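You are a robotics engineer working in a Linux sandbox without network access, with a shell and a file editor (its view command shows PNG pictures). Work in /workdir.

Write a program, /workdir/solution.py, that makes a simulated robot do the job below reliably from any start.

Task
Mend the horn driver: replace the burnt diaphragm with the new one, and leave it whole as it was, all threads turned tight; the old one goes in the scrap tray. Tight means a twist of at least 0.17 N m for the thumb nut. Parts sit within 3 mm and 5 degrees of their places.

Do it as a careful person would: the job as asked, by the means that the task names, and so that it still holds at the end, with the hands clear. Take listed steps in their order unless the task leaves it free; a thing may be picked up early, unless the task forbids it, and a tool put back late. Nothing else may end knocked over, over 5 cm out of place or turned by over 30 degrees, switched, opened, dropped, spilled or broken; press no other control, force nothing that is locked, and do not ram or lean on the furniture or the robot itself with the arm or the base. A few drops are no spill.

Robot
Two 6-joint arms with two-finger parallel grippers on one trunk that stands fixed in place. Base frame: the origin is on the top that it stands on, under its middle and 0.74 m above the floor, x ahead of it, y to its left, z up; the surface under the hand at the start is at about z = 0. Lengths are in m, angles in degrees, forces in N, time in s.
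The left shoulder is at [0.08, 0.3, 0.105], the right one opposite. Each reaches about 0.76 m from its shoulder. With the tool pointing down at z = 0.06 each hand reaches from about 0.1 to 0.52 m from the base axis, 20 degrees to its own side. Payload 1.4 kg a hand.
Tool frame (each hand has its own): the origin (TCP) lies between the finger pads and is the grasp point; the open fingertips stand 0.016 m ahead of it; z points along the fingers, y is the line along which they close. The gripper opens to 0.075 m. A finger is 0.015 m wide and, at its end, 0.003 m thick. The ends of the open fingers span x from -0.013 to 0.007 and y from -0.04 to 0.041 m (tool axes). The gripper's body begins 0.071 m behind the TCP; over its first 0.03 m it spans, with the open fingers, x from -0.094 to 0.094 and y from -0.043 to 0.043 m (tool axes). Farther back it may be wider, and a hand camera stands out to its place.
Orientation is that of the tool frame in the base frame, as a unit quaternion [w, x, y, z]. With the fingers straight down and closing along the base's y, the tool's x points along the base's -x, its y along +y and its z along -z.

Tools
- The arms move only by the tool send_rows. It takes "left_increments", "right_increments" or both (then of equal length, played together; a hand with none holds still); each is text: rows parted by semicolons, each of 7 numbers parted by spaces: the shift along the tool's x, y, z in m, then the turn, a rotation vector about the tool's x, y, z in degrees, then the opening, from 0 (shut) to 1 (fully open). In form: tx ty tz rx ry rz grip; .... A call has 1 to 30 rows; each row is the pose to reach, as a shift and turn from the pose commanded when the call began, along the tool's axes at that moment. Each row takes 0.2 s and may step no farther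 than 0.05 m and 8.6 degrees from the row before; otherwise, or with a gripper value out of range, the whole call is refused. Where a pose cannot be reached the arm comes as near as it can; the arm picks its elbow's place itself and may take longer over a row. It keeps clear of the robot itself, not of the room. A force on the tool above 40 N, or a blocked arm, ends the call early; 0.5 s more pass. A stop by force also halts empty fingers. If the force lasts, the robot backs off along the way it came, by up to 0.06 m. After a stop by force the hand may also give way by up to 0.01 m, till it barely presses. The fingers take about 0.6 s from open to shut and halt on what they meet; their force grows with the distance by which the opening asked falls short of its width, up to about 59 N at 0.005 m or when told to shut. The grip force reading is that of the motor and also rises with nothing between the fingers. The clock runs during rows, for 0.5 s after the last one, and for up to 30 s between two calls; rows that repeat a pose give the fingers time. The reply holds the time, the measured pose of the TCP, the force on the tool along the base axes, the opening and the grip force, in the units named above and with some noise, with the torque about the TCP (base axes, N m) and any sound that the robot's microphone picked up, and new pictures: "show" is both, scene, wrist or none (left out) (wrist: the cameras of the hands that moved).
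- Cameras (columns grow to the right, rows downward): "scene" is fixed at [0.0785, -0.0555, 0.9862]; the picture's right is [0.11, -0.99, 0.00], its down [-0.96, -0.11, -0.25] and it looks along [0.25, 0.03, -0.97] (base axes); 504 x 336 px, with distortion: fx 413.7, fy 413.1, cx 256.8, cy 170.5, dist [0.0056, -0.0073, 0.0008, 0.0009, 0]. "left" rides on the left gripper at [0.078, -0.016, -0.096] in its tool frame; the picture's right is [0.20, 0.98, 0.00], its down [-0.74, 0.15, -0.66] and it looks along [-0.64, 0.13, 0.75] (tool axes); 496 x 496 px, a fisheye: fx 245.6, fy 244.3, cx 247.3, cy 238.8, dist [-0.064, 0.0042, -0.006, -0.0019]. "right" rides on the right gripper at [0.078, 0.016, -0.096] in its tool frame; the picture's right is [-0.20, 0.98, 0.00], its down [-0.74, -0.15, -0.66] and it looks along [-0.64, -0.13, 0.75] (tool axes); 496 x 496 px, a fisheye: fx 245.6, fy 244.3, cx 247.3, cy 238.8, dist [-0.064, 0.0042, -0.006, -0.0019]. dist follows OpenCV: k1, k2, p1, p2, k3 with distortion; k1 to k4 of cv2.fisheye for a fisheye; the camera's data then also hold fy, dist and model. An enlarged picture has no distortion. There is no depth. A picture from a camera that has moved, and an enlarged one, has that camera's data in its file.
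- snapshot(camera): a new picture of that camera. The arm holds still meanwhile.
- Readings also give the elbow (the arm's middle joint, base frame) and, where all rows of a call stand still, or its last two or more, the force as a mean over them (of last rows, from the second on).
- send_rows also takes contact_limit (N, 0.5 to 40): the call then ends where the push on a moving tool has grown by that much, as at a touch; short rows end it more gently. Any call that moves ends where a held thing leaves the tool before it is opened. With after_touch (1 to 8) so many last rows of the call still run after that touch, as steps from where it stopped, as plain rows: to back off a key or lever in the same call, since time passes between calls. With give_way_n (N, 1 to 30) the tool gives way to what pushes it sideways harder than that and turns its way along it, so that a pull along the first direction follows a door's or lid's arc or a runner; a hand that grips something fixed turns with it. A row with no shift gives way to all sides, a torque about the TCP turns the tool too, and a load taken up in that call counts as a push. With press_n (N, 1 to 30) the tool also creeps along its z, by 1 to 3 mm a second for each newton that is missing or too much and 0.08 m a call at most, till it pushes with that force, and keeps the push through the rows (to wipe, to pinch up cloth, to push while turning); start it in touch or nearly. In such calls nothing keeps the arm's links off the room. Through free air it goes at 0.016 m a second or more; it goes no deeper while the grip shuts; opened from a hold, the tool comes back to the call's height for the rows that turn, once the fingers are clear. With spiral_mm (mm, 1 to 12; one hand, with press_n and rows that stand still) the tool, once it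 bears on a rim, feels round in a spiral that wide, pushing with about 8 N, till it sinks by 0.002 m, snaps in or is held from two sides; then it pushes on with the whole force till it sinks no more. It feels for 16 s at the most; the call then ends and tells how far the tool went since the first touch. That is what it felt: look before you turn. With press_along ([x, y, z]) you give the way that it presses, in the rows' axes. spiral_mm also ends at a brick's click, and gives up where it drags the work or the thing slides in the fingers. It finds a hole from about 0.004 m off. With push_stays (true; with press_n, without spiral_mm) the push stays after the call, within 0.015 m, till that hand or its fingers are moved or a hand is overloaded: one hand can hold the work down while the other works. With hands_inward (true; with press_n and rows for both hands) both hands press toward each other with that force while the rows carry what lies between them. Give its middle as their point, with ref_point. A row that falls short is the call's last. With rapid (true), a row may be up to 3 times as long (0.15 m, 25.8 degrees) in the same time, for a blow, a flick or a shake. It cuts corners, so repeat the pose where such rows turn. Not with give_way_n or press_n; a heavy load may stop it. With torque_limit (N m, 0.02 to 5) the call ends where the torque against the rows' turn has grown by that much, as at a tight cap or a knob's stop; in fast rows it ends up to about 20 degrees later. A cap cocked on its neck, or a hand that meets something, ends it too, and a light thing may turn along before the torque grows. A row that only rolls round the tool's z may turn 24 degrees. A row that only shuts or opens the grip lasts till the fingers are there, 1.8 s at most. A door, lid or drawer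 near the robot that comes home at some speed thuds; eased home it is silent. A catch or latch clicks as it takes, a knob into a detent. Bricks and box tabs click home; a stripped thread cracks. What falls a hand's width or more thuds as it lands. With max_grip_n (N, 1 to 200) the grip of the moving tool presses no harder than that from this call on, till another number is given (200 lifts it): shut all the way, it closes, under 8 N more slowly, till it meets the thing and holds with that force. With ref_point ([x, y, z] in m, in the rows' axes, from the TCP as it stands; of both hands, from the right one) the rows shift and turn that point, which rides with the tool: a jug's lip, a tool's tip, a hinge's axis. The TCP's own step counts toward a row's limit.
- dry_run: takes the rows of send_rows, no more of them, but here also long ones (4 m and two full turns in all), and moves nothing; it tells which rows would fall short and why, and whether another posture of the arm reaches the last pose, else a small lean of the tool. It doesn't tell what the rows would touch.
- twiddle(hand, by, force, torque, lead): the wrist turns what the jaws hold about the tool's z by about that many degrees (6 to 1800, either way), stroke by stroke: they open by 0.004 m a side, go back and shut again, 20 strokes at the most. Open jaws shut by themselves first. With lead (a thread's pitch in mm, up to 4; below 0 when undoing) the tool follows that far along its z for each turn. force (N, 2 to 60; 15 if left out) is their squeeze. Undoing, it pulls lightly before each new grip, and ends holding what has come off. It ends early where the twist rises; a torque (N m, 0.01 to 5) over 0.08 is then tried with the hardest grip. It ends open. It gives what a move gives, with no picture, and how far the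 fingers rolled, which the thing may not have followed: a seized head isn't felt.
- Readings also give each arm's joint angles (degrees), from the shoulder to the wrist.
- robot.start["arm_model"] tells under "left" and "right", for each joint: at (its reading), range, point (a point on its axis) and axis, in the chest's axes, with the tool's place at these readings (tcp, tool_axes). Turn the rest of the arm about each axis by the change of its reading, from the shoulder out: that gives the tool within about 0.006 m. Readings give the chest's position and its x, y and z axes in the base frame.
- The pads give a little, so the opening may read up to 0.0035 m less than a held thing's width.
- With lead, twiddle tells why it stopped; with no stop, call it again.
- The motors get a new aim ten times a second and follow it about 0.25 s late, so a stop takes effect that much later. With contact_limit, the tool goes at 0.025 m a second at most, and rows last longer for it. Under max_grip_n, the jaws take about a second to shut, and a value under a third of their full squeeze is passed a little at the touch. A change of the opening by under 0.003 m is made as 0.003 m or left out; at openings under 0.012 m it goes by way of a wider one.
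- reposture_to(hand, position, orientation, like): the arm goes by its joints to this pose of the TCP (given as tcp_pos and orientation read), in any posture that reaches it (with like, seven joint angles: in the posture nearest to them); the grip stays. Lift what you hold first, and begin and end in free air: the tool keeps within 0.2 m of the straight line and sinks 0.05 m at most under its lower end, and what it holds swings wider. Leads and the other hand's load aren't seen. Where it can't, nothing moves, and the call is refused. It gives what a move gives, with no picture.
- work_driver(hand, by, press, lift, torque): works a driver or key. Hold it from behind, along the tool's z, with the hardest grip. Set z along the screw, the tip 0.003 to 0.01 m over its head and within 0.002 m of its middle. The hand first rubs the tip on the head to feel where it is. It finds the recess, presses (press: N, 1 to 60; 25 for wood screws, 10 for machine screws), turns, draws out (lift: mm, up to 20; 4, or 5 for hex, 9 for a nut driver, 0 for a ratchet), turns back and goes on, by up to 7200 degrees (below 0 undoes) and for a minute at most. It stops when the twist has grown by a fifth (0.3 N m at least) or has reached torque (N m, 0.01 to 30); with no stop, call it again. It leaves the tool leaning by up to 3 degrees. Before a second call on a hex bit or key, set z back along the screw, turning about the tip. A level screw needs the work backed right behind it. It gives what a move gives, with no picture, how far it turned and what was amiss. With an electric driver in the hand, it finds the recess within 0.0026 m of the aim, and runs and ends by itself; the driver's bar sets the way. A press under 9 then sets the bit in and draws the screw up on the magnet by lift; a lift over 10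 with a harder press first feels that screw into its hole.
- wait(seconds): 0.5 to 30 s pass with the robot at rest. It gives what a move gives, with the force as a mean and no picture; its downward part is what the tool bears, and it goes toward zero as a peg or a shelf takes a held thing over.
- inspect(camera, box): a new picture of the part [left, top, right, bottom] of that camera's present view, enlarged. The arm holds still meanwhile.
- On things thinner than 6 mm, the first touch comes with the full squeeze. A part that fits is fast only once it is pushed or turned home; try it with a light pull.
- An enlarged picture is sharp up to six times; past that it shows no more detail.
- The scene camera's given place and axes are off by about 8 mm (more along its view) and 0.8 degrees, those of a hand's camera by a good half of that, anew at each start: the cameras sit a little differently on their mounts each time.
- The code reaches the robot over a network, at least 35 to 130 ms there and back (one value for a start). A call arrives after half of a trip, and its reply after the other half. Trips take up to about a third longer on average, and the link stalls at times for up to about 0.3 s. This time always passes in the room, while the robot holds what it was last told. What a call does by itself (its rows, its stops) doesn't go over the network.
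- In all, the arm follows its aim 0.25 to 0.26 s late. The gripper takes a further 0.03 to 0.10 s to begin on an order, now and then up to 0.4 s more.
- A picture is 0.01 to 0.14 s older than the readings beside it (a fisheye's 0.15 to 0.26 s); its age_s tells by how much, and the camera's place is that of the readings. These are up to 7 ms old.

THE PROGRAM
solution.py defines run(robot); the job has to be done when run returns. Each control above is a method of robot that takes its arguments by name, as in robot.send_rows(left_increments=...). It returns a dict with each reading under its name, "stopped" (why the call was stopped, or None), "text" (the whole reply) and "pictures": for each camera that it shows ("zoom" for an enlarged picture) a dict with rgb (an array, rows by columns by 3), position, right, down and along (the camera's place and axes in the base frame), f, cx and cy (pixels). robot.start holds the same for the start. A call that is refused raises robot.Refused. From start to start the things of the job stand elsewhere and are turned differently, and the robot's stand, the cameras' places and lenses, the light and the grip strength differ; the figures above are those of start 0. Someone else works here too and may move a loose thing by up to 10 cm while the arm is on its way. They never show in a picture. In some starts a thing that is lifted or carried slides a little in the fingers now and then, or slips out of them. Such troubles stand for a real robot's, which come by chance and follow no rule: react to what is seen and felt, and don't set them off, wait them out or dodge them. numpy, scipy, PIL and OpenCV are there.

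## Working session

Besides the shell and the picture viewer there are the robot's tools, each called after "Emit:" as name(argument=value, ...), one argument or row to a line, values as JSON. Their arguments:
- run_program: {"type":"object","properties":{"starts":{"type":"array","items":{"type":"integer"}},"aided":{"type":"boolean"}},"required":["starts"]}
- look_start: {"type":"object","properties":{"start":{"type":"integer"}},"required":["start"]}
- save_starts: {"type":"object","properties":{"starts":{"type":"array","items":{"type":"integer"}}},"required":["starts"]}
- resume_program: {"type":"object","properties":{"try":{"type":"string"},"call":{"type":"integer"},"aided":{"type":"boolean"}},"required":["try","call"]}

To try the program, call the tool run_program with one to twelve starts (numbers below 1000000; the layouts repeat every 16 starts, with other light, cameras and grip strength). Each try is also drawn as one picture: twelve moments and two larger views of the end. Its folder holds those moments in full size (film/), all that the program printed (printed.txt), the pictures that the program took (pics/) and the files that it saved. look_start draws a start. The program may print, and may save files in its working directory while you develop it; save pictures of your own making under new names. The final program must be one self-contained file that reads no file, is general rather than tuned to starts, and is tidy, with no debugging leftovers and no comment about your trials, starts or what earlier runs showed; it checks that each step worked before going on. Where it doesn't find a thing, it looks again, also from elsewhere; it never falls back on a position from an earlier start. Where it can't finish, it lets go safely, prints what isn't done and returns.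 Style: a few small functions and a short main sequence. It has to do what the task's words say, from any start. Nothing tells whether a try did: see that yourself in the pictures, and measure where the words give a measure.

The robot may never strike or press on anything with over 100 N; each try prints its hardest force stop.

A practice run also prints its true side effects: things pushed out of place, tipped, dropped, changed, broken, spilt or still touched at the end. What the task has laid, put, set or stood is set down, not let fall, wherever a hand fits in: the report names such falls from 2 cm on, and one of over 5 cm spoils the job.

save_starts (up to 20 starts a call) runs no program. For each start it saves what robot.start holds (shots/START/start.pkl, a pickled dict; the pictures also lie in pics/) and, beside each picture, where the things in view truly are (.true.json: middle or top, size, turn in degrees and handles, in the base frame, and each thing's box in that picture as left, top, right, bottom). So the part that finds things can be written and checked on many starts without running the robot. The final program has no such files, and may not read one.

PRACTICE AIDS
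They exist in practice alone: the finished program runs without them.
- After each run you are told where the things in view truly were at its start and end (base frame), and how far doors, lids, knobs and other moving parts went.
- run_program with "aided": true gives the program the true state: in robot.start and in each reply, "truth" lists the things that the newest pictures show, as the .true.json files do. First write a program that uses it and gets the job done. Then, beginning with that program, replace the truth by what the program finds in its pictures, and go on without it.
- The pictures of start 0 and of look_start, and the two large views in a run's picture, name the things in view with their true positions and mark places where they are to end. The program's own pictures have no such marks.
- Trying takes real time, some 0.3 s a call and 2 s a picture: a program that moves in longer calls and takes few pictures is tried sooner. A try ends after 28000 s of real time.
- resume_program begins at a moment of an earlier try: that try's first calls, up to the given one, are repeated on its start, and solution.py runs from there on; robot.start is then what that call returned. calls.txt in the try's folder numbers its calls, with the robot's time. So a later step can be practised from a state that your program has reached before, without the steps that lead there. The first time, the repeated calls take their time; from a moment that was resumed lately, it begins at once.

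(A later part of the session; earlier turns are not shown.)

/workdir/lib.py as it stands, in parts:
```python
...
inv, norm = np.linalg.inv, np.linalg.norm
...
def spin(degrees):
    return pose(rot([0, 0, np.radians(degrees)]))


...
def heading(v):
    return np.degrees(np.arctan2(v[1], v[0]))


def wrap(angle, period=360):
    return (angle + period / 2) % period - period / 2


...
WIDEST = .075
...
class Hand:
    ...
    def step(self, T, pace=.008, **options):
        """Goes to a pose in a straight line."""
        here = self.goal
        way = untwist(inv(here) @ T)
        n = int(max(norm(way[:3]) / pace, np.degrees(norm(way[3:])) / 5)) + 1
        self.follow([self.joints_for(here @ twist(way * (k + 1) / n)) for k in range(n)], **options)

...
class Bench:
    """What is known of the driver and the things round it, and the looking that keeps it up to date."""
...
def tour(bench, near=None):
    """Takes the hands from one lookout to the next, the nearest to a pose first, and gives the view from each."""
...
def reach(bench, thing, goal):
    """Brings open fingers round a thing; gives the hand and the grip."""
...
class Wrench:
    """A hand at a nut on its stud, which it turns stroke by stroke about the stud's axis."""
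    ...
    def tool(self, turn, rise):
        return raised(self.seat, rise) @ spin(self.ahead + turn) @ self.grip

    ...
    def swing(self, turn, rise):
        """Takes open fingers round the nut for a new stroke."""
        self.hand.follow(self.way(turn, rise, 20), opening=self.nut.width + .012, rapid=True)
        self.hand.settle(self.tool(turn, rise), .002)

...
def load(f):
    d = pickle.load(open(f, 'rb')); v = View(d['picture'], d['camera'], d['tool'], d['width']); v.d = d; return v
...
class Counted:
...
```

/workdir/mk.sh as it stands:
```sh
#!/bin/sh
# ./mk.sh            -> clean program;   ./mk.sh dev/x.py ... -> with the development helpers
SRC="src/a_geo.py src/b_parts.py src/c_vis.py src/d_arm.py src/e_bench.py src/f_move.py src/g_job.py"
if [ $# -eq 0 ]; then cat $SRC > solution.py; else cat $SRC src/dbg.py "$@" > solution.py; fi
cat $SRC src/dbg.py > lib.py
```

Emit:
run_program(
  starts=[100,101,102,103,104,105,106,107,108,109,110,111],
)

```text
start 100: the program ran to its end; ended at 1248 s after 797 calls; force stops 0; side effects: none; picture: runs/054_start100/film.png
truly, at the start (base frame, m): horn driver magnet middle [0.214, -0.059, 0.05], turned -95.0 degrees; new diaphragm middle [0.104, 0.101, 0.018], turned -71.0 degrees; back cover middle [0.223, -0.059, 0.078], turned -95.0 degrees; thumb nut middle [0.272, -0.063, 0.086], turned -95.0 degrees; thumb nut middle [0.189, -0.006, 0.086], turned -95.0 degrees; thumb nut middle [0.181, -0.106, 0.086], turned -95.0 degrees; scrap top [0.33, -0.245, 0.016], turned -90.0 degrees; orange band t-shirt middle [0.394, 0.395, 0.04], its own corners (two of the hem, then the upper outer ends) [[0.396, 0.325, 0.001], [0.362, 0.404, 0.002], [0.491, 0.406, 0.001], [0.324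, 0.337, 0.001]], the middle of its top edge [0.451, 0.468, 0.009], 16% lying open; scrap tray middle [0.33, -0.245, 0.025], turned -90.0 degrees; yellow patch lead middle [0.391, -0.395, 0.003]; yellow patch plug middle [0.257, -0.381, 0.007], turned -101.0 degrees; green patch lead middle [0.391, -0.46, 0.003]; yellow patch plug middle [0.257, -0.409, 0.007], turned -167.0 degrees; green patch plug middle [0.257, -0.446, 0.007], turned -127.0 degrees; green patch plug middle [0.257, -0.474, 0.007], turned -100.0 degrees; horn driver leaflet middle [0.602, -0.134, 0.133], turned -91.0 degrees
truly, at the end (base frame, m): horn driver magnet middle [0.214, -0.059, 0.05], turned -95.0 degrees; new diaphragm middle [0.214, -0.058, 0.069], turned -87.0 degrees; back cover middle [0.224, -0.06, 0.078], turned -95.0 degrees; thumb nut middle [0.272, -0.064, 0.086], turned -39.0 degrees; thumb nut middle [0.19, -0.006, 0.086], turned -22.0 degrees; thumb nut middle [0.181, -0.106, 0.086], turned -10.0 degrees; burnt diaphragm middle [0.331, -0.247, 0.027], turned -139.0 degrees; scrap top [0.33, -0.245, 0.016], turned -90.0 degrees; scrap tray middle [0.33, -0.245, 0.025], turned -90.0 degrees; yellow patch plug middle [0.257, -0.381, 0.007], turned -101.0 degrees; yellow patch plug middle [0.257, -0.409, 0.007], turned -167.0 degrees; orange band t-shirt middle [0.394, 0.395, 0.04], its own corners (two of the hem, then the upper outer ends) [[0.396, 0.325, 0.001], [0.362, 0.404, 0.002], [0.491, 0.406, 0.001], [0.324, 0.337, 0.001]], the middle of its top edge [0.451, 0.468, 0.009], 16% lying open; green patch plug middle [0.257, -0.446, 0.007], turned -127.0 degrees; yellow patch lead middle [0.391, -0.395, 0.003]; green patch plug middle [0.257, -0.474, 0.007], turned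 -100.0 degrees; green patch lead middle [0.391, -0.46, 0.003]
The driver is mended.

start 101: the program ran to its end; ended at 1216 s after 835 calls; force stops 0; side effects: none; picture: runs/054_start101/film.png
truly, at the start (base frame, m): horn driver magnet middle [0.227, -0.053, 0.05], turned -79.0 degrees; new diaphragm middle [0.114, 0.085, 0.021], turned 94.0 degrees; back cover middle [0.237, -0.051, 0.078], turned -79.0 degrees; thumb nut middle [0.284, -0.042, 0.086], turned -79.0 degrees; thumb nut middle [0.19, -0.009, 0.086], turned -79.0 degrees; thumb nut middle [0.208, -0.107, 0.086], turned -79.0 degrees; scrap top [0.33, -0.245, 0.016], turned -90.0 degrees; orange band t-shirt middle [0.394, 0.395, 0.04], its own corners (two of the hem, then the upper outer ends) [[0.396, 0.325, 0.001], [0.362, 0.404, 0.002], [0.491, 0.406, 0.001], [0.324, 0.337, 0.001]], the middle of its top edge [0.451, 0.468, 0.009], 16% lying open; scrap tray middle [0.33, -0.245, 0.025], turned -90.0 degrees; yellow patch lead middle [0.391, -0.395, 0.003]; yellow patch plug middle [0.257, -0.381, 0.007], turned -101.0 degrees; green patch lead middle [0.391, -0.46, 0.003]; yellow patch plug middle [0.257, -0.409, 0.007], turned -167.0 degrees; horn driver leaflet middle [0.557, -0.13, 0.133], turned -95.0 degrees; green patch plug middle [0.257, -0.446, 0.007], turned -127.0 degrees; green patch plug middle [0.257, -0.474, 0.007], turned -100.0 degrees
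truly, at the end (base frame, m): horn driver magnet middle [0.228, -0.053, 0.05], turned -80.0 degrees; new diaphragm middle [0.228, -0.052, 0.069], turned 57.0 degrees; back cover middle [0.237, -0.052, 0.078], turned -80.0 degrees; thumb nut middle [0.285, -0.043, 0.086], turned -176.0 degrees; thumb nut middle [0.19, -0.009, 0.086], turned -19.0 degrees; thumb nut middle [0.208, -0.108, 0.086], turned -180.0 degrees; burnt diaphragm middle [0.332, -0.245, 0.027], turned -123.0 degrees; scrap top [0.33, -0.245, 0.016], turned -90.0 degrees; scrap tray middle [0.33, -0.245, 0.025], turned -90.0 degrees; yellow patch plug middle [0.257, -0.381, 0.007], turned -101.0 degrees; orange band t-shirt middle [0.394, 0.395, 0.04], its own corners (two of the hem, then the upper outer ends) [[0.396, 0.325, 0.001], [0.362, 0.404, 0.002], [0.491, 0.406, 0.001], [0.324, 0.337, 0.001]], the middle of its top edge [0.451, 0.468, 0.009], 16% lying open; yellow patch plug middle [0.257, -0.409, 0.007], turned -167.0 degrees; green patch plug middle [0.257, -0.446, 0.007], turned -127.0 degrees; yellow patch lead middle [0.391, -0.395, 0.003]; green patch plug middle [0.257, -0.474, 0.007], turned -100.0 degrees; green patch lead middle [0.391, -0.46, 0.003]
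The driver is mended.

start 102: the program ran to its end; ended at 1188 s after 678 calls; force stops 0; side effects: none; picture: runs/054_start102/film.png
truly, at the start (base frame, m): horn driver magnet middle [0.282, -0.036, 0.05], turned -66.0 degrees; new diaphragm middle [0.145, 0.136, 0.017], turned 12.0 degrees; back cover middle [0.291, -0.032, 0.078], turned -66.0 degrees; thumb nut middle [0.335, -0.013, 0.086], turned -66.0 degrees; thumb nut middle [0.236, -0.001, 0.086], turned -66.0 degrees; thumb nut middle [0.276, -0.094, 0.086], turned -66.0 degrees; scrap top [0.38, -0.245, 0.016], turned -90.0 degrees; scrap tray middle [0.38, -0.245, 0.025], turned -90.0 degrees; orange band t-shirt middle [0.444, 0.395, 0.04], its own corners (two of the hem, then the upper outer ends) [[0.446, 0.325, 0.001], [0.412, 0.404, 0.002], [0.541, 0.406, 0.001], [0.374, 0.337, 0.001]], the middle of its top edge [0.501, 0.468, 0.009], 16% lying open; yellow patch lead middle [0.441, -0.395, 0.003]; yellow patch plug middle [0.307, -0.381, 0.007], turned -101.0 degrees; yellow patch plug middle [0.307, -0.409, 0.007], turned -167.0 degrees; green patch plug middle [0.307, -0.446, 0.007], turned -127.0 degrees; green patch lead middle [0.441, -0.46, 0.003]; green patch plug middle [0.307, -0.474, 0.007], turned -100.0 degrees; horn driver leaflet middle [0.603, -0.088, 0.133], turned -96.0 degrees
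truly, at the end (base frame, m): horn driver magnet middle [0.282, -0.035, 0.05], turned -67.0 degrees; new diaphragm middle [0.282, -0.035, 0.069], turned 19.0 degrees; back cover middle [0.29, -0.031, 0.078], turned -66.0 degrees; thumb nut middle [0.335, -0.012, 0.086], turned 0.0 degrees; thumb nut middle [0.235, -0.001, 0.086], turned -15.0 degrees; thumb nut middle [0.275, -0.093, 0.086], turned -2.0 degrees; burnt diaphragm middle [0.384, -0.251, 0.027], turned -110.0 degrees; scrap top [0.38, -0.245, 0.016], turned -90.0 degrees; yellow patch plug middle [0.307, -0.381, 0.007], turned -101.0 degrees; scrap tray middle [0.38, -0.245, 0.025], turned -90.0 degrees; yellow patch plug middle [0.307, -0.409, 0.007], turned -167.0 degrees; orange band t-shirt middle [0.444, 0.395, 0.04], its own corners (two of the hem, then the upper outer ends) [[0.446, 0.325, 0.001], [0.412, 0.404, 0.002], [0.541, 0.406, 0.001], [0.374, 0.337, 0.001]], the middle of its top edge [0.501, 0.468, 0.009], 16% lying open; green patch plug middle [0.307, -0.446, 0.007], turned -127.0 degrees; green patch plug middle [0.307, -0.474, 0.007], turned -100.0 degrees; yellow patch lead middle [0.441, -0.395, 0.003]; green patch lead middle [0.441, -0.46, 0.003]
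The driver is mended.

start 103: the program ran to its end; ended at 1239 s after 802 calls; force stops 0; side effects: none; picture: runs/054_start103/film.png
truly, at the start (base frame, m): horn driver magnet middle [0.345, -0.029, 0.05], turned -91.0 degrees; new diaphragm middle [0.165, 0.049, 0.021], turned -110.0 degrees; back cover middle [0.354, -0.029, 0.078], turned -91.0 degrees; thumb nut middle [0.403, -0.03, 0.086], turned -91.0 degrees; thumb nut middle [0.317, 0.022, 0.086], turned -91.0 degrees; thumb nut middle [0.315, -0.079, 0.086], turned -91.0 degrees; scrap top [0.38, -0.245, 0.016], turned -90.0 degrees; scrap tray middle [0.38, -0.245, 0.025], turned -90.0 degrees; orange band t-shirt middle [0.444, 0.395, 0.04], its own corners (two of the hem, then the upper outer ends) [[0.446, 0.325, 0.001], [0.412, 0.404, 0.002], [0.541, 0.406, 0.001], [0.374, 0.337, 0.001]], the middle of its top edge [0.501, 0.468, 0.009], 16% lying open; yellow patch lead middle [0.441, -0.395, 0.003]; yellow patch plug middle [0.307, -0.381, 0.007], turned -101.0 degrees; yellow patch plug middle [0.307, -0.409, 0.007], turned -167.0 degrees; green patch plug middle [0.307, -0.446, 0.007], turned -127.0 degrees; green patch lead middle [0.441, -0.46, 0.003]; green patch plug middle [0.307, -0.474, 0.007], turned -100.0 degrees; driver board middle [0.32, -0.01, 0.006], turned -90.0 degrees
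truly, at the end (base frame, m): horn driver magnet middle [0.345, -0.029, 0.05], turned -91.0 degrees; new diaphragm middle [0.344, -0.029, 0.069], turned -118.0 degrees; back cover middle [0.354, -0.029, 0.078], turned -91.0 degrees; thumb nut middle [0.403, -0.03, 0.086], turned 177.0 degrees; thumb nut middle [0.317, 0.022, 0.086], turned -23.0 degrees; thumb nut middle [0.315, -0.079, 0.086], turned 177.0 degrees; burnt diaphragm middle [0.384, -0.248, 0.027], turned -125.0 degrees; scrap top [0.38, -0.245, 0.016], turned -90.0 degrees; yellow patch plug middle [0.307, -0.381, 0.007], turned -101.0 degrees; yellow patch plug middle [0.307, -0.409, 0.007], turned -167.0 degrees; scrap tray middle [0.38, -0.245, 0.025], turned -90.0 degrees; green patch plug middle [0.307, -0.446, 0.007], turned -127.0 degrees; green patch plug middle [0.307, -0.474, 0.007], turned -100.0 degrees; orange band t-shirt middle [0.444, 0.395, 0.04], its own corners (two of the hem, then the upper outer ends) [[0.446, 0.325, 0.001], [0.412, 0.404, 0.002], [0.541, 0.406, 0.001], [0.374, 0.337, 0.001]], the middle of its top edge [0.501, 0.468, 0.009], 16% lying open; yellow patch lead middle [0.441, -0.395, 0.003]; blue patch lead middle [0.1, -0.465, 0.003]
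The driver is mended.

start 104: the program ran to its end; ended at 1320 s after 964 calls; force stops 0; side effects: none; picture: runs/054_start104/film.png
truly, at the start (base frame, m): horn driver magnet middle [0.328, -0.04, 0.05], turned -124.0 degrees; new diaphragm middle [0.169, 0.026, 0.023], turned -166.0 degrees; back cover middle [0.336, -0.045, 0.078], turned -124.0 degrees; thumb nut middle [0.377, -0.073, 0.086], turned -124.0 degrees; thumb nut middle [0.332, 0.018, 0.086], turned -124.0 degrees; thumb nut middle [0.276, -0.066, 0.086], turned -124.0 degrees; scrap top [0.334, -0.279, 0.016], turned -90.0 degrees; scrap tray middle [0.334, -0.279, 0.025], turned -90.0 degrees; orange band t-shirt middle [0.394, 0.395, 0.04], its own corners (two of the hem, then the upper outer ends) [[0.396, 0.325, 0.001], [0.362, 0.404, 0.002], [0.491, 0.406, 0.001], [0.324, 0.337, 0.001]], the middle of its top edge [0.451, 0.468, 0.009], 16% lying open; yellow patch lead middle [0.391, -0.395, 0.003]; yellow patch plug middle [0.257, -0.381, 0.007], turned -101.0 degrees; green patch lead middle [0.391, -0.46, 0.003]; yellow patch plug middle [0.257, -0.409, 0.007], turned -167.0 degrees; green patch plug middle [0.257, -0.446, 0.007], turned -127.0 degrees; green patch plug middle [0.257, -0.474, 0.007], turned -100.0 degrees; driver board middle [0.273, -0.044, 0.006], turned -90.0 degrees
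truly, at the end (base frame, m): horn driver magnet middle [0.328, -0.041, 0.05], turned -124.0 degrees; back cover middle [0.336, -0.047, 0.078], turned -124.0 degrees; thumb nut middle [0.376, -0.073, 0.086], turned -46.0 degrees; thumb nut middle [0.333, 0.017, 0.086], turned 137.0 degrees; thumb nut middle [0.276, -0.066, 0.086], turned -73.0 degrees; burnt diaphragm middle [0.34, -0.284, 0.027], turned -137.0 degrees; scrap top [0.334, -0.279, 0.016], turned -90.0 degrees; scrap tray middle [0.334, -0.279, 0.025], turned -90.0 degrees; yellow patch plug middle [0.257, -0.381, 0.007], turned -101.0 degrees; yellow patch plug middle [0.257, -0.409, 0.007], turned -167.0 degrees; orange band t-shirt middle [0.394, 0.395, 0.04], its own corners (two of the hem, then the upper outer ends) [[0.396, 0.325, 0.001], [0.362, 0.404, 0.002], [0.491, 0.406, 0.001], [0.324, 0.337, 0.001]], the middle of its top edge [0.451, 0.468, 0.009], 16% lying open; green patch plug middle [0.257, -0.446, 0.007], turned -127.0 degrees; yellow patch lead middle [0.391, -0.395, 0.003]; green patch plug middle [0.257, -0.474, 0.007], turned -100.0 degrees; green patch lead middle [0.391, -0.46, 0.003]; driver board middle [0.273, -0.044, 0.006], turned -90.0 degrees
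the right hand was stopped: stopped in row 4 (right hand): the held thing left the tool; the commanded pose is now the measured one; trying again
The driver is mended.

start 105: the program ran to its end; ended at 1276 s after 786 calls; force stops 0; side effects: none; picture: runs/054_start105/film.png
truly, at the start (base frame, m): horn driver magnet middle [0.33, 0.036, 0.05], turned -106.0 degrees; new diaphragm middle [0.124, -0.071, 0.021], turned -104.0 degrees; back cover middle [0.339, 0.034, 0.078], turned -106.0 degrees; thumb nut middle [0.386, 0.02, 0.086], turned -106.0 degrees; thumb nut middle [0.316, 0.092, 0.086], turned -106.0 degrees; thumb nut middle [0.289, -0.004, 0.086], turned -106.0 degrees; scrap top [0.34, -0.249, 0.016], turned -89.0 degrees; orange band t-shirt middle [0.394, 0.395, 0.04], its own corners (two of the hem, then the upper outer ends) [[0.396, 0.325, 0.001], [0.362, 0.404, 0.002], [0.491, 0.406, 0.001], [0.324, 0.337, 0.001]], the middle of its top edge [0.451, 0.468, 0.009], 16% lying open; scrap tray middle [0.34, -0.249, 0.025], turned -89.0 degrees; yellow patch lead middle [0.391, -0.395, 0.003]; yellow patch plug middle [0.257, -0.381, 0.007], turned -101.0 degrees; green patch lead middle [0.391, -0.46, 0.003]; yellow patch plug middle [0.257, -0.409, 0.007], turned -167.0 degrees; green patch plug middle [0.257, -0.446, 0.007], turned -127.0 degrees; green patch plug middle [0.257, -0.474, 0.007], turned -100.0 degrees; horn driver leaflet middle [0.584, -0.114, 0.133], turned -100.0 degrees
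truly, at the end (base frame, m): horn driver magnet middle [0.329, 0.036, 0.05], turned -106.0 degrees; new diaphragm middle [0.328, 0.036, 0.069], turned -20.0 degrees; back cover middle [0.337, 0.034, 0.078], turned -106.0 degrees; thumb nut middle [0.385, 0.02, 0.086], turned -37.0 degrees; thumb nut middle [0.315, 0.092, 0.086], turned -39.0 degrees; thumb nut middle [0.288, -0.005, 0.086], turned -37.0 degrees; burnt diaphragm middle [0.344, -0.249, 0.027], turned -148.0 degrees; scrap top [0.34, -0.249, 0.016], turned -89.0 degrees; scrap tray middle [0.34, -0.249, 0.025], turned -89.0 degrees; yellow patch plug middle [0.257, -0.381, 0.007], turned -101.0 degrees; yellow patch plug middle [0.257, -0.409, 0.007], turned -167.0 degrees; orange band t-shirt middle [0.394, 0.395, 0.04], its own corners (two of the hem, then the upper outer ends) [[0.396, 0.325, 0.001], [0.362, 0.404, 0.002], [0.491, 0.406, 0.001], [0.324, 0.337, 0.001]], the middle of its top edge [0.451, 0.468, 0.009], 16% lying open; green patch plug middle [0.257, -0.446, 0.007], turned -127.0 degrees; yellow patch lead middle [0.391, -0.395, 0.003]; green patch plug middle [0.257, -0.474, 0.007], turned -100.0 degrees; green patch lead middle [0.391, -0.46, 0.003]
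The driver is mended.

start 106: the program ran to its end; ended at 1334 s after 937 calls; force stops 0; side effects: none; picture: runs/054_start106/film.png
truly, at the start (base frame, m): horn driver magnet middle [0.269, 0.002, 0.05], turned -99.0 degrees; new diaphragm middle [0.117, 0.02, 0.021], turned -69.0 degrees; back cover middle [0.278, 0.001, 0.078], turned -99.0 degrees; thumb nut middle [0.326, -0.007, 0.086], turned -99.0 degrees; thumb nut middle [0.247, 0.056, 0.086], turned -99.0 degrees; thumb nut middle [0.233, -0.043, 0.086], turned -99.0 degrees; scrap top [0.33, -0.255, 0.016], turned -90.0 degrees; orange band t-shirt middle [0.394, 0.395, 0.04], its own corners (two of the hem, then the upper outer ends) [[0.396, 0.325, 0.001], [0.362, 0.404, 0.002], [0.491, 0.406, 0.001], [0.324, 0.337, 0.001]], the middle of its top edge [0.451, 0.468, 0.009], 16% lying open; scrap tray middle [0.33, -0.255, 0.025], turned -90.0 degrees; yellow patch lead middle [0.391, -0.395, 0.003]; yellow patch plug middle [0.257, -0.381, 0.007], turned -101.0 degrees; green patch lead middle [0.391, -0.46, 0.003]; yellow patch plug middle [0.257, -0.409, 0.007], turned -167.0 degrees; green patch plug middle [0.257, -0.446, 0.007], turned -127.0 degrees; green patch plug middle [0.257, -0.474, 0.007], turned -100.0 degrees; horn driver leaflet middle [0.582, -0.029, 0.133], turned -93.0 degrees
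truly, at the end (base frame, m): horn driver magnet middle [0.269, 0.003, 0.05], turned -99.0 degrees; back cover middle [0.279, 0.002, 0.078], turned -99.0 degrees; thumb nut middle [0.326, -0.006, 0.086], turned -31.0 degrees; thumb nut middle [0.248, 0.057, 0.086], turned -93.0 degrees; thumb nut middle [0.232, -0.042, 0.086], turned -57.0 degrees; burnt diaphragm middle [0.335, -0.26, 0.027], turned -145.0 degrees; scrap top [0.33, -0.255, 0.016], turned -91.0 degrees; scrap tray middle [0.33, -0.255, 0.025], turned -91.0 degrees; yellow patch plug middle [0.257, -0.381, 0.007], turned -101.0 degrees; yellow patch plug middle [0.257, -0.409, 0.007], turned -167.0 degrees; orange band t-shirt middle [0.394, 0.395, 0.04], its own corners (two of the hem, then the upper outer ends) [[0.396, 0.325, 0.001], [0.362, 0.404, 0.002], [0.491, 0.406, 0.001], [0.324, 0.337, 0.001]], the middle of its top edge [0.451, 0.468, 0.009], 16% lying open; green patch plug middle [0.257, -0.446, 0.007], turned -127.0 degrees; yellow patch lead middle [0.391, -0.395, 0.003]; green patch plug middle [0.257, -0.474, 0.007], turned -100.0 degrees; green patch lead middle [0.391, -0.46, 0.003]; red patch lead middle [0.05, 0.445, 0.003]
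the right hand was stopped: stopped in row 3 (right hand): the held thing left the tool; the commanded pose is now the measured one; trying again
the thumb nut 3 is not where it was; trying again
The driver is mended.

start 107: the program ran to its end; ended at 1277 s after 696 calls; force stops 0; side effects: none; picture: runs/054_start107/film.png
truly, at the start (base frame, m): horn driver magnet middle [0.339, -0.067, 0.05], turned -97.0 degrees; new diaphragm middle [0.236, 0.085, 0.023], turned 119.0 degrees; back cover middle [0.349, -0.069, 0.078], turned -97.0 degrees; thumb nut middle [0.397, -0.075, 0.086], turned -97.0 degrees; thumb nut middle [0.317, -0.014, 0.086], turned -97.0 degrees; thumb nut middle [0.304, -0.114, 0.086], turned -97.0 degrees; scrap top [0.38, -0.245, 0.016], turned -90.0 degrees; scrap tray middle [0.38, -0.245, 0.025], turned -90.0 degrees; orange band t-shirt middle [0.444, 0.395, 0.04], its own corners (two of the hem, then the upper outer ends) [[0.446, 0.325, 0.001], [0.412, 0.404, 0.002], [0.541, 0.406, 0.001], [0.374, 0.337, 0.001]], the middle of its top edge [0.501, 0.468, 0.009], 16% lying open; yellow patch lead middle [0.441, -0.395, 0.003]; yellow patch plug middle [0.307, -0.381, 0.007], turned -101.0 degrees; yellow patch plug middle [0.307, -0.409, 0.007], turned -167.0 degrees; green patch plug middle [0.307, -0.446, 0.007], turned -127.0 degrees; green patch lead middle [0.441, -0.46, 0.003]; green patch plug middle [0.307, -0.474, 0.007], turned -100.0 degrees; driver board middle [0.32, -0.01, 0.006], turned -90.0 degrees
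truly, at the end (base frame, m): horn driver magnet middle [0.34, -0.066, 0.05], turned -98.0 degrees; new diaphragm middle [0.339, -0.066, 0.069], turned 92.0 degrees; back cover middle [0.349, -0.067, 0.078], turned -97.0 degrees; thumb nut middle [0.397, -0.074, 0.086], turned 175.0 degrees; thumb nut middle [0.317, -0.013, 0.086], turned -45.0 degrees; thumb nut middle [0.304, -0.112, 0.086], turned -3.0 degrees; burnt diaphragm middle [0.386, -0.247, 0.027], turned -127.0 degrees; scrap top [0.38, -0.245, 0.016], turned -90.0 degrees; yellow patch plug middle [0.307, -0.381, 0.007], turned -101.0 degrees; scrap tray middle [0.38, -0.245, 0.025], turned -90.0 degrees; yellow patch plug middle [0.307, -0.409, 0.007], turned -167.0 degrees; green patch plug middle [0.307, -0.446, 0.007], turned -127.0 degrees; orange band t-shirt middle [0.444, 0.395, 0.04], its own corners (two of the hem, then the upper outer ends) [[0.446, 0.325, 0.001], [0.412, 0.404, 0.002], [0.541, 0.406, 0.001], [0.374, 0.337, 0.001]], the middle of its top edge [0.501, 0.468, 0.009], 16% lying open; green patch plug middle [0.307, -0.474, 0.007], turned -100.0 degrees; yellow patch lead middle [0.441, -0.395, 0.003]; green patch lead middle [0.441, -0.46, 0.003]
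The driver is mended.

start 108: the program ran to its end; ended at 1274 s after 799 calls; force stops 0; side effects: none; picture: runs/054_start108/film.png
truly, at the start (base frame, m): horn driver magnet middle [0.353, -0.028, 0.05], turned -129.0 degrees; new diaphragm middle [0.16, -0.046, 0.02], turned -123.0 degrees; back cover middle [0.36, -0.033, 0.078], turned -129.0 degrees; thumb nut middle [0.398, -0.064, 0.086], turned -129.0 degrees; thumb nut middle [0.362, 0.03, 0.086], turned -129.0 degrees; thumb nut middle [0.299, -0.048, 0.086], turned -129.0 degrees; scrap top [0.38, -0.245, 0.016], turned -90.0 degrees; scrap tray middle [0.38, -0.245, 0.025], turned -90.0 degrees; orange band t-shirt middle [0.444, 0.395, 0.04], its own corners (two of the hem, then the upper outer ends) [[0.446, 0.325, 0.001], [0.412, 0.404, 0.002], [0.541, 0.406, 0.001], [0.374, 0.337, 0.001]], the middle of its top edge [0.501, 0.468, 0.009], 16% lying open; yellow patch lead middle [0.441, -0.395, 0.003]; yellow patch plug middle [0.307, -0.381, 0.007], turned -101.0 degrees; yellow patch plug middle [0.307, -0.409, 0.007], turned -167.0 degrees; green patch plug middle [0.307, -0.446, 0.007], turned -127.0 degrees; green patch lead middle [0.441, -0.46, 0.003]; green patch plug middle [0.307, -0.474, 0.007], turned -100.0 degrees; horn driver leaflet middle [0.62, -0.087, 0.133], turned -93.0 degrees
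truly, at the end (base frame, m): horn driver magnet middle [0.353, -0.028, 0.05], turned -129.0 degrees; new diaphragm middle [0.354, -0.028, 0.069], turned -63.0 degrees; back cover middle [0.361, -0.034, 0.078], turned -129.0 degrees; thumb nut middle [0.399, -0.064, 0.086], turned 160.0 degrees; thumb nut middle [0.362, 0.03, 0.086], turned -78.0 degrees; thumb nut middle [0.299, -0.049, 0.086], turned 139.0 degrees; burnt diaphragm middle [0.381, -0.249, 0.027], turned -162.0 degrees; scrap top [0.38, -0.245, 0.016], turned -90.0 degrees; yellow patch plug middle [0.307, -0.381, 0.007], turned -101.0 degrees; scrap tray middle [0.38, -0.245, 0.025], turned -90.0 degrees; yellow patch plug middle [0.307, -0.409, 0.007], turned -167.0 degrees; green patch plug middle [0.307, -0.446, 0.007], turned -127.0 degrees; orange band t-shirt middle [0.444, 0.395, 0.04], its own corners (two of the hem, then the upper outer ends) [[0.446, 0.325, 0.001], [0.412, 0.404, 0.002], [0.541, 0.406, 0.001], [0.374, 0.337, 0.001]], the middle of its top edge [0.501, 0.468, 0.009], 16% lying open; green patch plug middle [0.307, -0.474, 0.007], turned -100.0 degrees; yellow patch lead middle [0.441, -0.395, 0.003]; green patch lead middle [0.441, -0.46, 0.003]
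the new diaphragm is not where it was; trying again
The driver is mended.

start 109: the program ran to its end; ended at 1173 s after 658 calls; force stops 0; side effects: none; picture: runs/054_start109/film.png
truly, at the start (base frame, m): horn driver magnet middle [0.33, -0.04, 0.05], turned -117.0 degrees; new diaphragm middle [0.183, 0.109, 0.023], turned 34.0 degrees; back cover middle [0.338, -0.044, 0.078], turned -117.0 degrees; thumb nut middle [0.382, -0.066, 0.086], turned -117.0 degrees; thumb nut middle [0.326, 0.018, 0.086], turned -117.0 degrees; thumb nut middle [0.281, -0.072, 0.086], turned -117.0 degrees; scrap top [0.388, -0.263, 0.016], turned -89.0 degrees; scrap tray middle [0.388, -0.263, 0.025], turned -89.0 degrees; orange band t-shirt middle [0.444, 0.395, 0.04], its own corners (two of the hem, then the upper outer ends) [[0.446, 0.325, 0.001], [0.412, 0.404, 0.002], [0.541, 0.406, 0.001], [0.374, 0.337, 0.001]], the middle of its top edge [0.501, 0.467, 0.009], 16% lying open; yellow patch lead middle [0.441, -0.395, 0.003]; yellow patch plug middle [0.307, -0.381, 0.007], turned -101.0 degrees; yellow patch plug middle [0.307, -0.409, 0.007], turned -167.0 degrees; green patch plug middle [0.307, -0.446, 0.007], turned -127.0 degrees; green patch lead middle [0.441, -0.46, 0.003]; green patch plug middle [0.307, -0.474, 0.007], turned -100.0 degrees; driver board middle [0.323, -0.029, 0.006], turned -89.0 degrees
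truly, at the end (base frame, m): horn driver magnet middle [0.329, -0.04, 0.05], turned -117.0 degrees; new diaphragm middle [0.328, -0.04, 0.069], turned 4.0 degrees; back cover middle [0.336, -0.044, 0.078], turned -117.0 degrees; thumb nut middle [0.38, -0.066, 0.086], turned -96.0 degrees; thumb nut middle [0.326, 0.018, 0.086], turned -42.0 degrees; thumb nut middle [0.28, -0.072, 0.086], turned 145.0 degrees; burnt diaphragm middle [0.392, -0.267, 0.027], turned -155.0 degrees; scrap top [0.387, -0.263, 0.016], turned -89.0 degrees; yellow patch plug middle [0.307, -0.381, 0.007], turned -101.0 degrees; scrap tray middle [0.387, -0.263, 0.025], turned -89.0 degrees; yellow patch plug middle [0.307, -0.409, 0.007], turned -167.0 degrees; green patch plug middle [0.307, -0.446, 0.007], turned -127.0 degrees; orange band t-shirt middle [0.444, 0.395, 0.04], its own corners (two of the hem, then the upper outer ends) [[0.446, 0.325, 0.001], [0.412, 0.404, 0.002], [0.541, 0.406, 0.001], [0.374, 0.337, 0.001]], the middle of its top edge [0.501, 0.467, 0.009], 16% lying open; green patch plug middle [0.307, -0.474, 0.007], turned -100.0 degrees; yellow patch lead middle [0.441, -0.395, 0.003]; green patch lead middle [0.441, -0.46, 0.003]
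The driver is mended.

start 110: the program ran to its end; ended at 1163 s after 746 calls; force stops 0; side effects: none; picture: runs/054_start110/film.png
truly, at the start (base frame, m): horn driver magnet middle [0.313, -0.043, 0.05], turned -92.0 degrees; new diaphragm middle [0.174, -0.067, 0.023], turned 76.0 degrees; back cover middle [0.323, -0.044, 0.078], turned -92.0 degrees; thumb nut middle [0.371, -0.045, 0.086], turned -92.0 degrees; thumb nut middle [0.286, 0.008, 0.086], turned -92.0 degrees; thumb nut middle [0.283, -0.092, 0.086], turned -92.0 degrees; scrap top [0.333, -0.272, 0.016], turned -90.0 degrees; scrap tray middle [0.333, -0.272, 0.025], turned -90.0 degrees; orange band t-shirt middle [0.394, 0.395, 0.04], its own corners (two of the hem, then the upper outer ends) [[0.396, 0.325, 0.001], [0.362, 0.404, 0.002], [0.491, 0.406, 0.001], [0.324, 0.337, 0.001]], the middle of its top edge [0.451, 0.468, 0.009], 16% lying open; yellow patch lead middle [0.391, -0.395, 0.003]; yellow patch plug middle [0.257, -0.381, 0.007], turned -101.0 degrees; green patch lead middle [0.391, -0.46, 0.003]; yellow patch plug middle [0.257, -0.409, 0.007], turned -167.0 degrees; green patch plug middle [0.257, -0.446, 0.007], turned -127.0 degrees; green patch plug middle [0.257, -0.474, 0.007], turned -100.0 degrees; horn driver leaflet middle [0.558, 0.054, 0.133], turned -87.0 degrees
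truly, at the end (base frame, m): horn driver magnet middle [0.313, -0.044, 0.05], turned -92.0 degrees; new diaphragm middle [0.313, -0.044, 0.069], turned 57.0 degrees; back cover middle [0.323, -0.044, 0.078], turned -92.0 degrees; thumb nut middle [0.371, -0.046, 0.086], turned 176.0 degrees; thumb nut middle [0.286, 0.008, 0.086], turned -179.0 degrees; thumb nut middle [0.282, -0.093, 0.086], turned -41.0 degrees; burnt diaphragm middle [0.334, -0.274, 0.027], turned -132.0 degrees; scrap top [0.333, -0.272, 0.016], turned -90.0 degrees; scrap tray middle [0.333, -0.272, 0.025], turned -90.0 degrees; yellow patch plug middle [0.257, -0.381, 0.007], turned -101.0 degrees; yellow patch plug middle [0.257, -0.409, 0.007], turned -167.0 degrees; orange band t-shirt middle [0.394, 0.395, 0.04], its own corners (two of the hem, then the upper outer ends) [[0.396, 0.325, 0.001], [0.362, 0.404, 0.002], [0.491, 0.406, 0.001], [0.324, 0.337, 0.001]], the middle of its top edge [0.451, 0.468, 0.009], 16% lying open; yellow patch lead middle [0.391, -0.395, 0.003]; green patch plug middle [0.257, -0.446, 0.007], turned -127.0 degrees; green patch plug middle [0.257, -0.474, 0.007], turned -100.0 degrees; green patch lead middle [0.391, -0.46, 0.003]
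The driver is mended.

start 111: the program ran to its end; ended at 1240 s after 733 calls; force stops 0; side effects: none; picture: runs/054_start111/film.png
truly, at the start (base frame, m): horn driver magnet middle [0.332, 0.006, 0.05], turned -81.0 degrees; new diaphragm middle [0.131, 0.111, 0.023], turned -90.0 degrees; back cover middle [0.341, 0.008, 0.078], turned -81.0 degrees; thumb nut middle [0.389, 0.015, 0.086], turned -81.0 degrees; thumb nut middle [0.295, 0.051, 0.086], turned -81.0 degrees; thumb nut middle [0.311, -0.048, 0.086], turned -81.0 degrees; scrap top [0.334, -0.246, 0.016], turned -90.0 degrees; orange band t-shirt middle [0.394, 0.395, 0.04], its own corners (two of the hem, then the upper outer ends) [[0.396, 0.325, 0.001], [0.362, 0.404, 0.002], [0.491, 0.406, 0.001], [0.324, 0.337, 0.001]], the middle of its top edge [0.451, 0.468, 0.009], 16% lying open; scrap tray middle [0.334, -0.246, 0.025], turned -90.0 degrees; yellow patch lead middle [0.391, -0.395, 0.003]; yellow patch plug middle [0.257, -0.381, 0.007], turned -101.0 degrees; green patch lead middle [0.391, -0.46, 0.003]; yellow patch plug middle [0.257, -0.409, 0.007], turned -167.0 degrees; green patch plug middle [0.257, -0.446, 0.007], turned -127.0 degrees; green patch plug middle [0.257, -0.474, 0.007], turned -100.0 degrees; horn driver leaflet middle [0.589, -0.026, 0.133], turned -80.0 degrees
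truly, at the end (base frame, m): horn driver magnet middle [0.332, 0.006, 0.05], turned -81.0 degrees; new diaphragm middle [0.332, 0.006, 0.069], turned -67.0 degrees; back cover middle [0.342, 0.007, 0.078], turned -81.0 degrees; thumb nut middle [0.39, 0.015, 0.086], turned -127.0 degrees; thumb nut middle [0.296, 0.051, 0.086], turned -179.0 degrees; thumb nut middle [0.312, -0.048, 0.086], turned -178.0 degrees; burnt diaphragm middle [0.334, -0.247, 0.027], turned -118.0 degrees; scrap top [0.334, -0.247, 0.016], turned -90.0 degrees; scrap tray middle [0.334, -0.247, 0.025], turned -90.0 degrees; yellow patch plug middle [0.257, -0.381, 0.007], turned -101.0 degrees; yellow patch plug middle [0.257, -0.409, 0.007], turned -167.0 degrees; orange band t-shirt middle [0.394, 0.395, 0.04], its own corners (two of the hem, then the upper outer ends) [[0.396, 0.325, 0.001], [0.362, 0.404, 0.002], [0.491, 0.406, 0.001], [0.324, 0.337, 0.001]], the middle of its top edge [0.451, 0.468, 0.009], 16% lying open; green patch plug middle [0.257, -0.446, 0.007], turned -127.0 degrees; yellow patch lead middle [0.391, -0.395, 0.003]; green patch plug middle [0.257, -0.474, 0.007], turned -100.0 degrees; green patch lead middle [0.391, -0.46, 0.003]
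The driver is mended.
```

View /workdir/runs/054_start106/film.png

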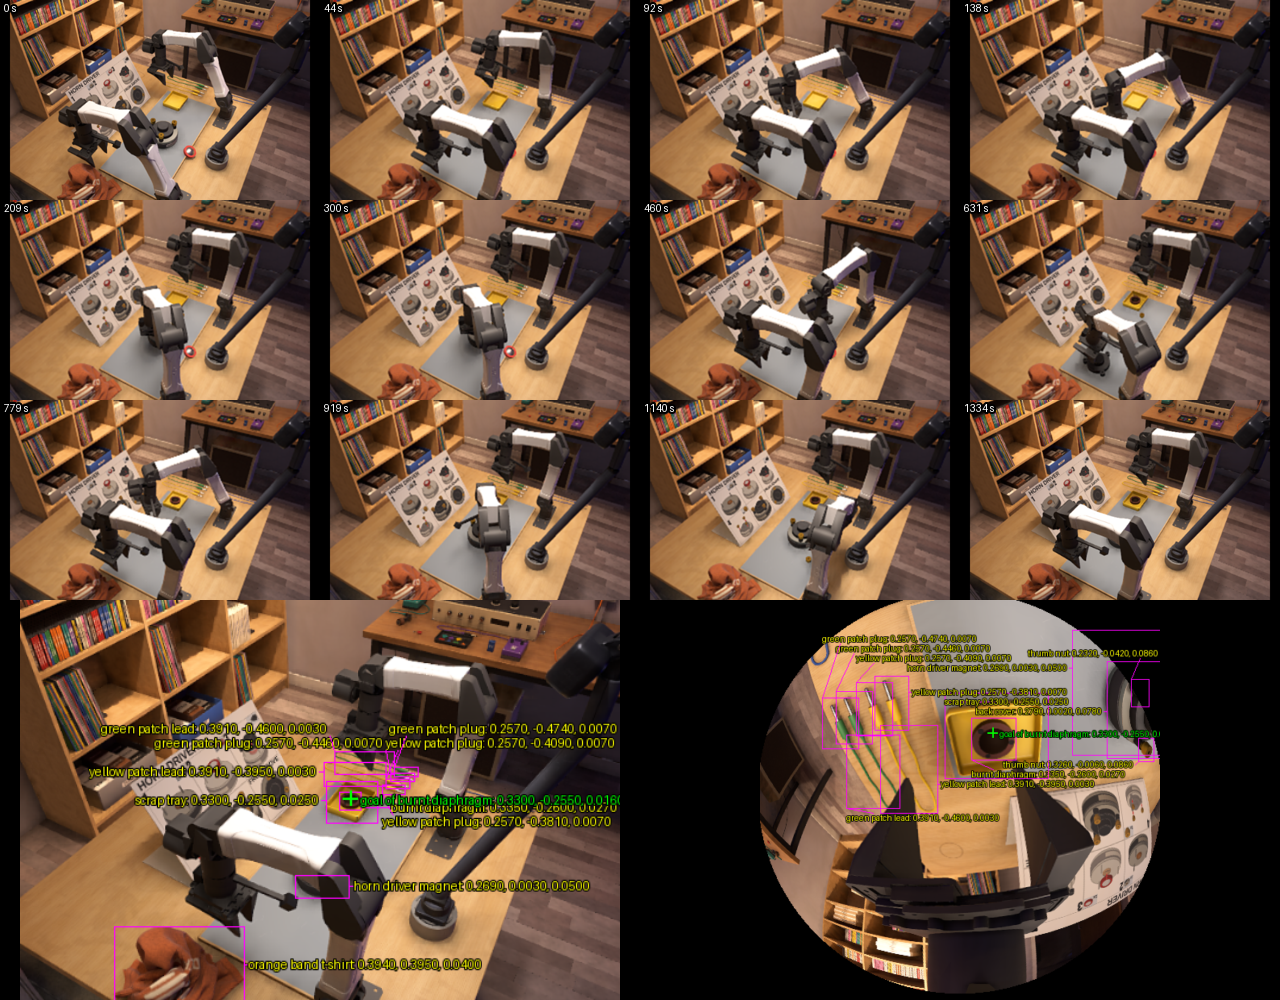

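```bash
cd /workdir; ls -t dev | head -20; cat res.sh; tail -3 runs/054_start111/calls.txt | cut -c1-200; tail -2 runs/054_start106/calls.txt | cut -c1-200; ls runs/054_start111 runs/054_start111/pics | head -20
```

```text
clean_054.py
x_slid.py
x_tight.py
trace.py
x_top.py
x_dry.py
x_drop.py
x_free.py
x_lay.py
x_creep.py
x_wig.py
x_spiral.py
s1.py
e14.py
e12.py
e13.py
e11.py
e8.py
common.py
e10.py
#!/bin/sh
# ./res.sh RUN K [STOP] [dev files]: build a solution that resumes RUN after step K
R=$1; K=$2; S=${3:-None}; shift; shift; [ $# -gt 0 ] && shift
./mk.sh dev/trace.py "$@"
sed -i "s/^RESUME = None/RESUME = ('$R', $K)/; s/^STOP = None/STOP = $S/" solution.py
grep "== CP $K " runs/$R/trace.txt
731 1237.7 s snapshot
732 1238.8 s send_rows
733 1240.2 s send_rows
936 1332.0 s send_rows
937 1333.6 s send_rows
runs/054_start111:
calls.txt
film
film.png
pics
printed.txt
solution.py

runs/054_start111/pics:
000_left.json
000_left.png
000_right.json
000_right.png
000_scene.json
000_scene.png
006_zoom.json
006_zoom.png
007_left.json
007_left.png
008_zoom.json
```

```bash
cd /workdir; cat dev/x_tight.py; grep -h -E "drag" runs/05[12]_start*/trace.txt | cut -c1-150 | head -60
```

```text
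def run(robot):
    bench = Bench(robot)
    nut = bench.nuts[NUTK]
    hand, grip = reach(bench, nut, None)
    w = Wrench(bench, hand, nut, grip)
    w.swing(-45, 0)
    hand.grip(nut.width - .006)
    out = []
    for k in range(30):
        hand.step(w.seat @ spin(1.5) @ inv(w.seat) @ hand.goal, free=False)
        out.append('%.1f/%.2f' % (wrap(heading((inv(w.tool(0, 0) @ inv(grip)) @ hand.pose @ inv(grip))[:, 0])), w.twist))
    print(*out)
NUTK = 2
 562  834   drag 0.05   wind True 84 -> 66 r [345.4 -44.9 97.8] F[-1.1 -1.8  0.4] Tz0.44 w22.6 
 640 1038   drag 0.05   wind True 86 -> 65 l [305.5 47.7 97.4] F[-0.1  0.9  0.1] Tz0.43 w22.4 
 736 1230   drag 0.05   wind True 84 -> 66 r [246.7 -31.0 97.6] F[ 0.5  0.1 -0.2] Tz0.48 w22.6 
 602  872   drag 0.06   wind True 82 -> 64 r [313.3 -75.6 98.6] F[-0.7  0.2  0.9] Tz0.45 w22.7 
 675 1049   drag 0.04   wind True 84 -> 63 l [248.7 0.4 97.5] F[-1.4  1.3 -1.2] Tz0.45 w22.9 
 768 1257   drag 0.05   wind True 80 -> 62 r [215.0 -94.5 95.4] F[ 1.  -0.3  0.9] Tz0.43 w22.7 
 758  851   drag 0.04   wind True 86 -> 71 r [390.9 -81.1 95.8] F[-3.1 -2.4 -0.4] Tz0.41 w22.9 
 836 1038   drag 0.04   wind True 84 -> 66 l [328.2 1.1 96.1] F[-0.9 -0.5  0.1] Tz0.46 w22.7 
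 959 1210   drag 0.06   wind True 82 -> 64 r [290.3 -90.3 96.8] F[-0.8 -0.1  0.6] Tz0.45 w22.7 
 618  866   drag 0.06   wind False -90 -> -99 r [286.1 -57.6 95.6] F[ 0.6  0.4 -0.7] Tz0.28 w22.8 
 626  876   drag 0.06   wind True 83 -> 65 r [286.3 -55.6 97.4] F[ 0.8 -0.4  1.1] Tz0.44 w22.8 
 717 1067   drag 0.05   wind False 81 -> 36 l [211.1 -9.4 96.3] F[-0.2  2.3  0.1] Tz0.25 w19.0 
 728 1078   drag 0.05   wind True 88 -> 61 l [203.3 -4.6 95.7] F[ 0.5  1.  -0.2] Tz0.44 w22.4 
 806 1263   drag 0.05   wind True 63 -> 45 r [198.2 -104.2 95.7] F[-1.  -1.1 -0.4] Tz0.42 w22.4 
 567  808   drag 0.06   wind True 83 -> 65 r [285.7 -39.7 97.1] F[1.  0.7 0.1] Tz0.47 w22.7 
 644  981   drag 0.06   wind True 82 -> 64 l [194.1 -13.6 95.4] F[-0.4  1.2 -0.9] Tz0.47 w22.7 
 720 1181   drag 0.05   wind True 82 -> 64 r [215.2 -112.0 95.3] F[-1.4 -1.1  0.1] Tz0.45 w22.7 
 513  827   drag 0.04   wind True 87 -> 75 l [335.5 -6.9 97.0] F[-0.2 -0.5  0.3] Tz0.44 w22.3 
 586 1001   drag 0.05   wind True 82 -> 64 l [236.6 -0.7 98.1] F[-0.4 -0.2  1. ] Tz0.48 w22.1 
 662 1213   drag 0.03   wind True 72 -> 54 r [276.4 -97.3 94.9] F[-0.4 -1.6  0.6] Tz0.42 w22.5 
 923 1287   drag 0.05   wind False -88 -> -100 r [415.7 -14.5 98.2] F[ 0.1 -0.3 -0.1] Tz0.36 w22.6 
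 930 1296   drag 0.05   wind True 83 -> 68 r [419.8 -20.0 94.1] F[0.6 0.3 1.9] Tz0.47 w22.8 
1007 1484   drag 0.06   wind True 84 -> 66 l [332.0 32.4 94.7] F[-2.4  2.2  0.4] Tz0.54 w22.7 
1082 1668   drag 0.03   wind True 81 -> 66 r [331.1 -65.1 95.2] F[-0.9 -1.1  1.1] Tz0.41 w22.8 
 612  791   drag 0.04   wind True 82 -> 67 r [387.0 -64.9 98.1] F[ 1.8 -0.8  0.9] Tz0.43 w22.6 
 690  976   drag 0.05   wind True 84 -> 72 l [338.9 22.8 97.9] F[-3.   1.6 -0.8] Tz0.43 w22.6 
 793 1139   drag 0.05   wind True 83 -> 62 r [287.4 -62.0 97.6] F[-0.2 -0.2  1.1] Tz0.45 w22.7 
 577  851   drag 0.04   wind True 86 -> 71 l [386.3 21.2 97.7] F[ 1.3 -1.8  0.3] Tz0.43 w22.7 
 702 1028   drag 0.05   wind True 66 -> 45 l [317.5 93.3 96.5] F[-0.7 -0.3  1. ] Tz0.46 w22.7 
 774 1213   drag 0.05   wind True 84 -> 66 r [290.4 -5.0 95.8] F[-1.5 -1.6  0. ] Tz0.42 w22.7 
 581  855   drag 0.03   wind False -88 -> -100 r [330.4 -6.4 95.0] F[ 0.2 -0.7  0.4] Tz0.20 w22.7 
 586  862   drag 0.03   wind True 82 -> 73 r [330.0 -5.5 95.2] F[1.  0.1 0.5] Tz0.41 w22.9 
 704 1043   drag 0.05   wind True 83 -> 68 l [254.1 58.9 95.8] F[-1.1  1.6  1. ] Tz0.44 w22.7 
 798 1213   drag 0.04   wind True 83 -> 65 r [237.5 -39.8 95.6] F[ 1.5 -0.1 -0.2] Tz0.52 w22.7 
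 528  852   drag 0.05   wind True 70 -> 55 r [393.4 -76.8 95.3] F[1.7 0.1 1.3] Tz0.43 w22.7 
 646 1048   drag 0.04   wind True 85 -> 67 r [312.0 -16.5 96.0] F[ 1.1 -0.5  0.5] Tz0.40 w22.7 
 773 1241   drag 0.05   wind True 63 -> 45 r [300.3 -115.1 97.2] F[-1.6 -1.5 -0.6] Tz0.48 w22.5 
 555  842   drag 0.03   wind True 70 -> 52 r [404.0 -66.2 97.4] F[-1.7 -1.   0.3] Tz0.40 w22.8 
 636 1038   drag 0.05   wind True 41 -> 23 l [371.7 29.1 95.7] F[ 0.1 -0.7 -1.2] Tz0.51 w22.4 
 708 1239   drag 0.05   wind True 84 -> 63 r [305.4 -45.3 98.4] F[ 2.5 -0.1  0. ] Tz0.52 w22.4 
 508  839   drag 0.05   wind True 79 -> 70 r [380.9 -67.3 99.2] F[ 2.3 -1.3 -0.1] Tz0.45 w22.5 
 604 1061   drag 0.04   wind True 84 -> 66 l [327.5 20.1 98.8] F[-0.1 -1.3 -0.7] Tz0.47 w22.3 
 700 1252   drag 0.05   wind True 84 -> 66 r [280.1 -67.9 94.9] F[ 0.7 -0.1 -0.1] Tz0.48 w22.3 
 562  814   drag 0.05   wind True 67 -> 49 r [365.7 -51.6 97.7] F[0.8 0.5 0.2] Tz0.47 w22.8 
 635 1002   drag 0.04   wind True 73 -> 55 l [285.0 7.9 97.4] F[-1.8  2.5  0.2] Tz0.43 w22.3 
 749 1180   drag 0.07   wind True 81 -> 60 r [274.1 -91.8 96.4] F[-0.1  1.2  0.8] Tz0.56 w22.5 
 641  958   drag 0.05   wind True 80 -> 71 l [390.8 21.9 101.9] F[-4.2  2.9  0. ] Tz0.42 w22.8 
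 734 1158   drag 0.04   wind True 83 -> 65 l [298.0 56.1 95.1] F[-2.6  2.4 -0.8] Tz0.57 w22.6 
 811 1357   drag 0.03   wind True 84 -> 69 r [314.8 -43.7 100.4] F[ 1.5 -0.8 -0.3] Tz0.41 w22.6 
 628  864   drag 0.04   wind True 83 -> 71 r [417.5 -15.3 97.6] F[ 1.  -1.4  0.8] Tz0.44 w22.5 
 733 1100   drag 0.06   wind True 60 -> 24 l [327.6 37.5 97.1] F[-1.   0.3  0.9] Tz0.44 w22.5 
 809 1285   drag 0.06   wind True 84 -> 60 r [329.4 -62.2 96.0] F[-4.6 -2.7  0. ] Tz0.52 w22.5 
```

Emit:
save_starts(
  starts=[111,106],
)

```text
shots/111: start.pkl, pics/000_scene.true.json, pics/000_right.true.json, pics/000_left.true.json
shots/106: start.pkl, pics/000_scene.true.json, pics/000_right.true.json, pics/000_left.true.json
```

```bash
cd /workdir; cat > dev/x_tight2.py <<'E'

START = 111
def run(robot):
    r = Counted(robot); r.start = pickle.load(open('/workdir/shots/%d/start.pkl' % START, 'rb'))
    bench = Bench(r)
    for h in bench.hands:
        h.reply = robot.wait(seconds=.5); h.aim, h.opening = h.joints, min(WIDEST, h.width)
    for hand, view in tour(bench): pass
    for nut in bench.nuts:
        hand, grip = reach(bench, nut, None)
        w = Wrench(bench, hand, nut, grip)
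        w.swing(-45, 0)
        hand.grip(nut.width - .006)
        out = []
        for k in range(20):
            hand.step(w.seat @ spin(1.5) @ inv(w.seat) @ hand.goal, free=False)
            out.append('%.1f/%.2f' % (wrap(heading((inv(w.tool(0, 0) @ inv(grip)) @ hand.pose @ inv(grip))[:, 0])), w.twist))
        print(nut.name, (w.seat[:2, 3] * 1000).round(), hand.side, *out)
        hand.grip(nut.width + .012); w.swing(0, .002); hand.step(w.tool(0, .022))
E
./mk.sh dev/x_tight2.py
```

```text
(no output)
```

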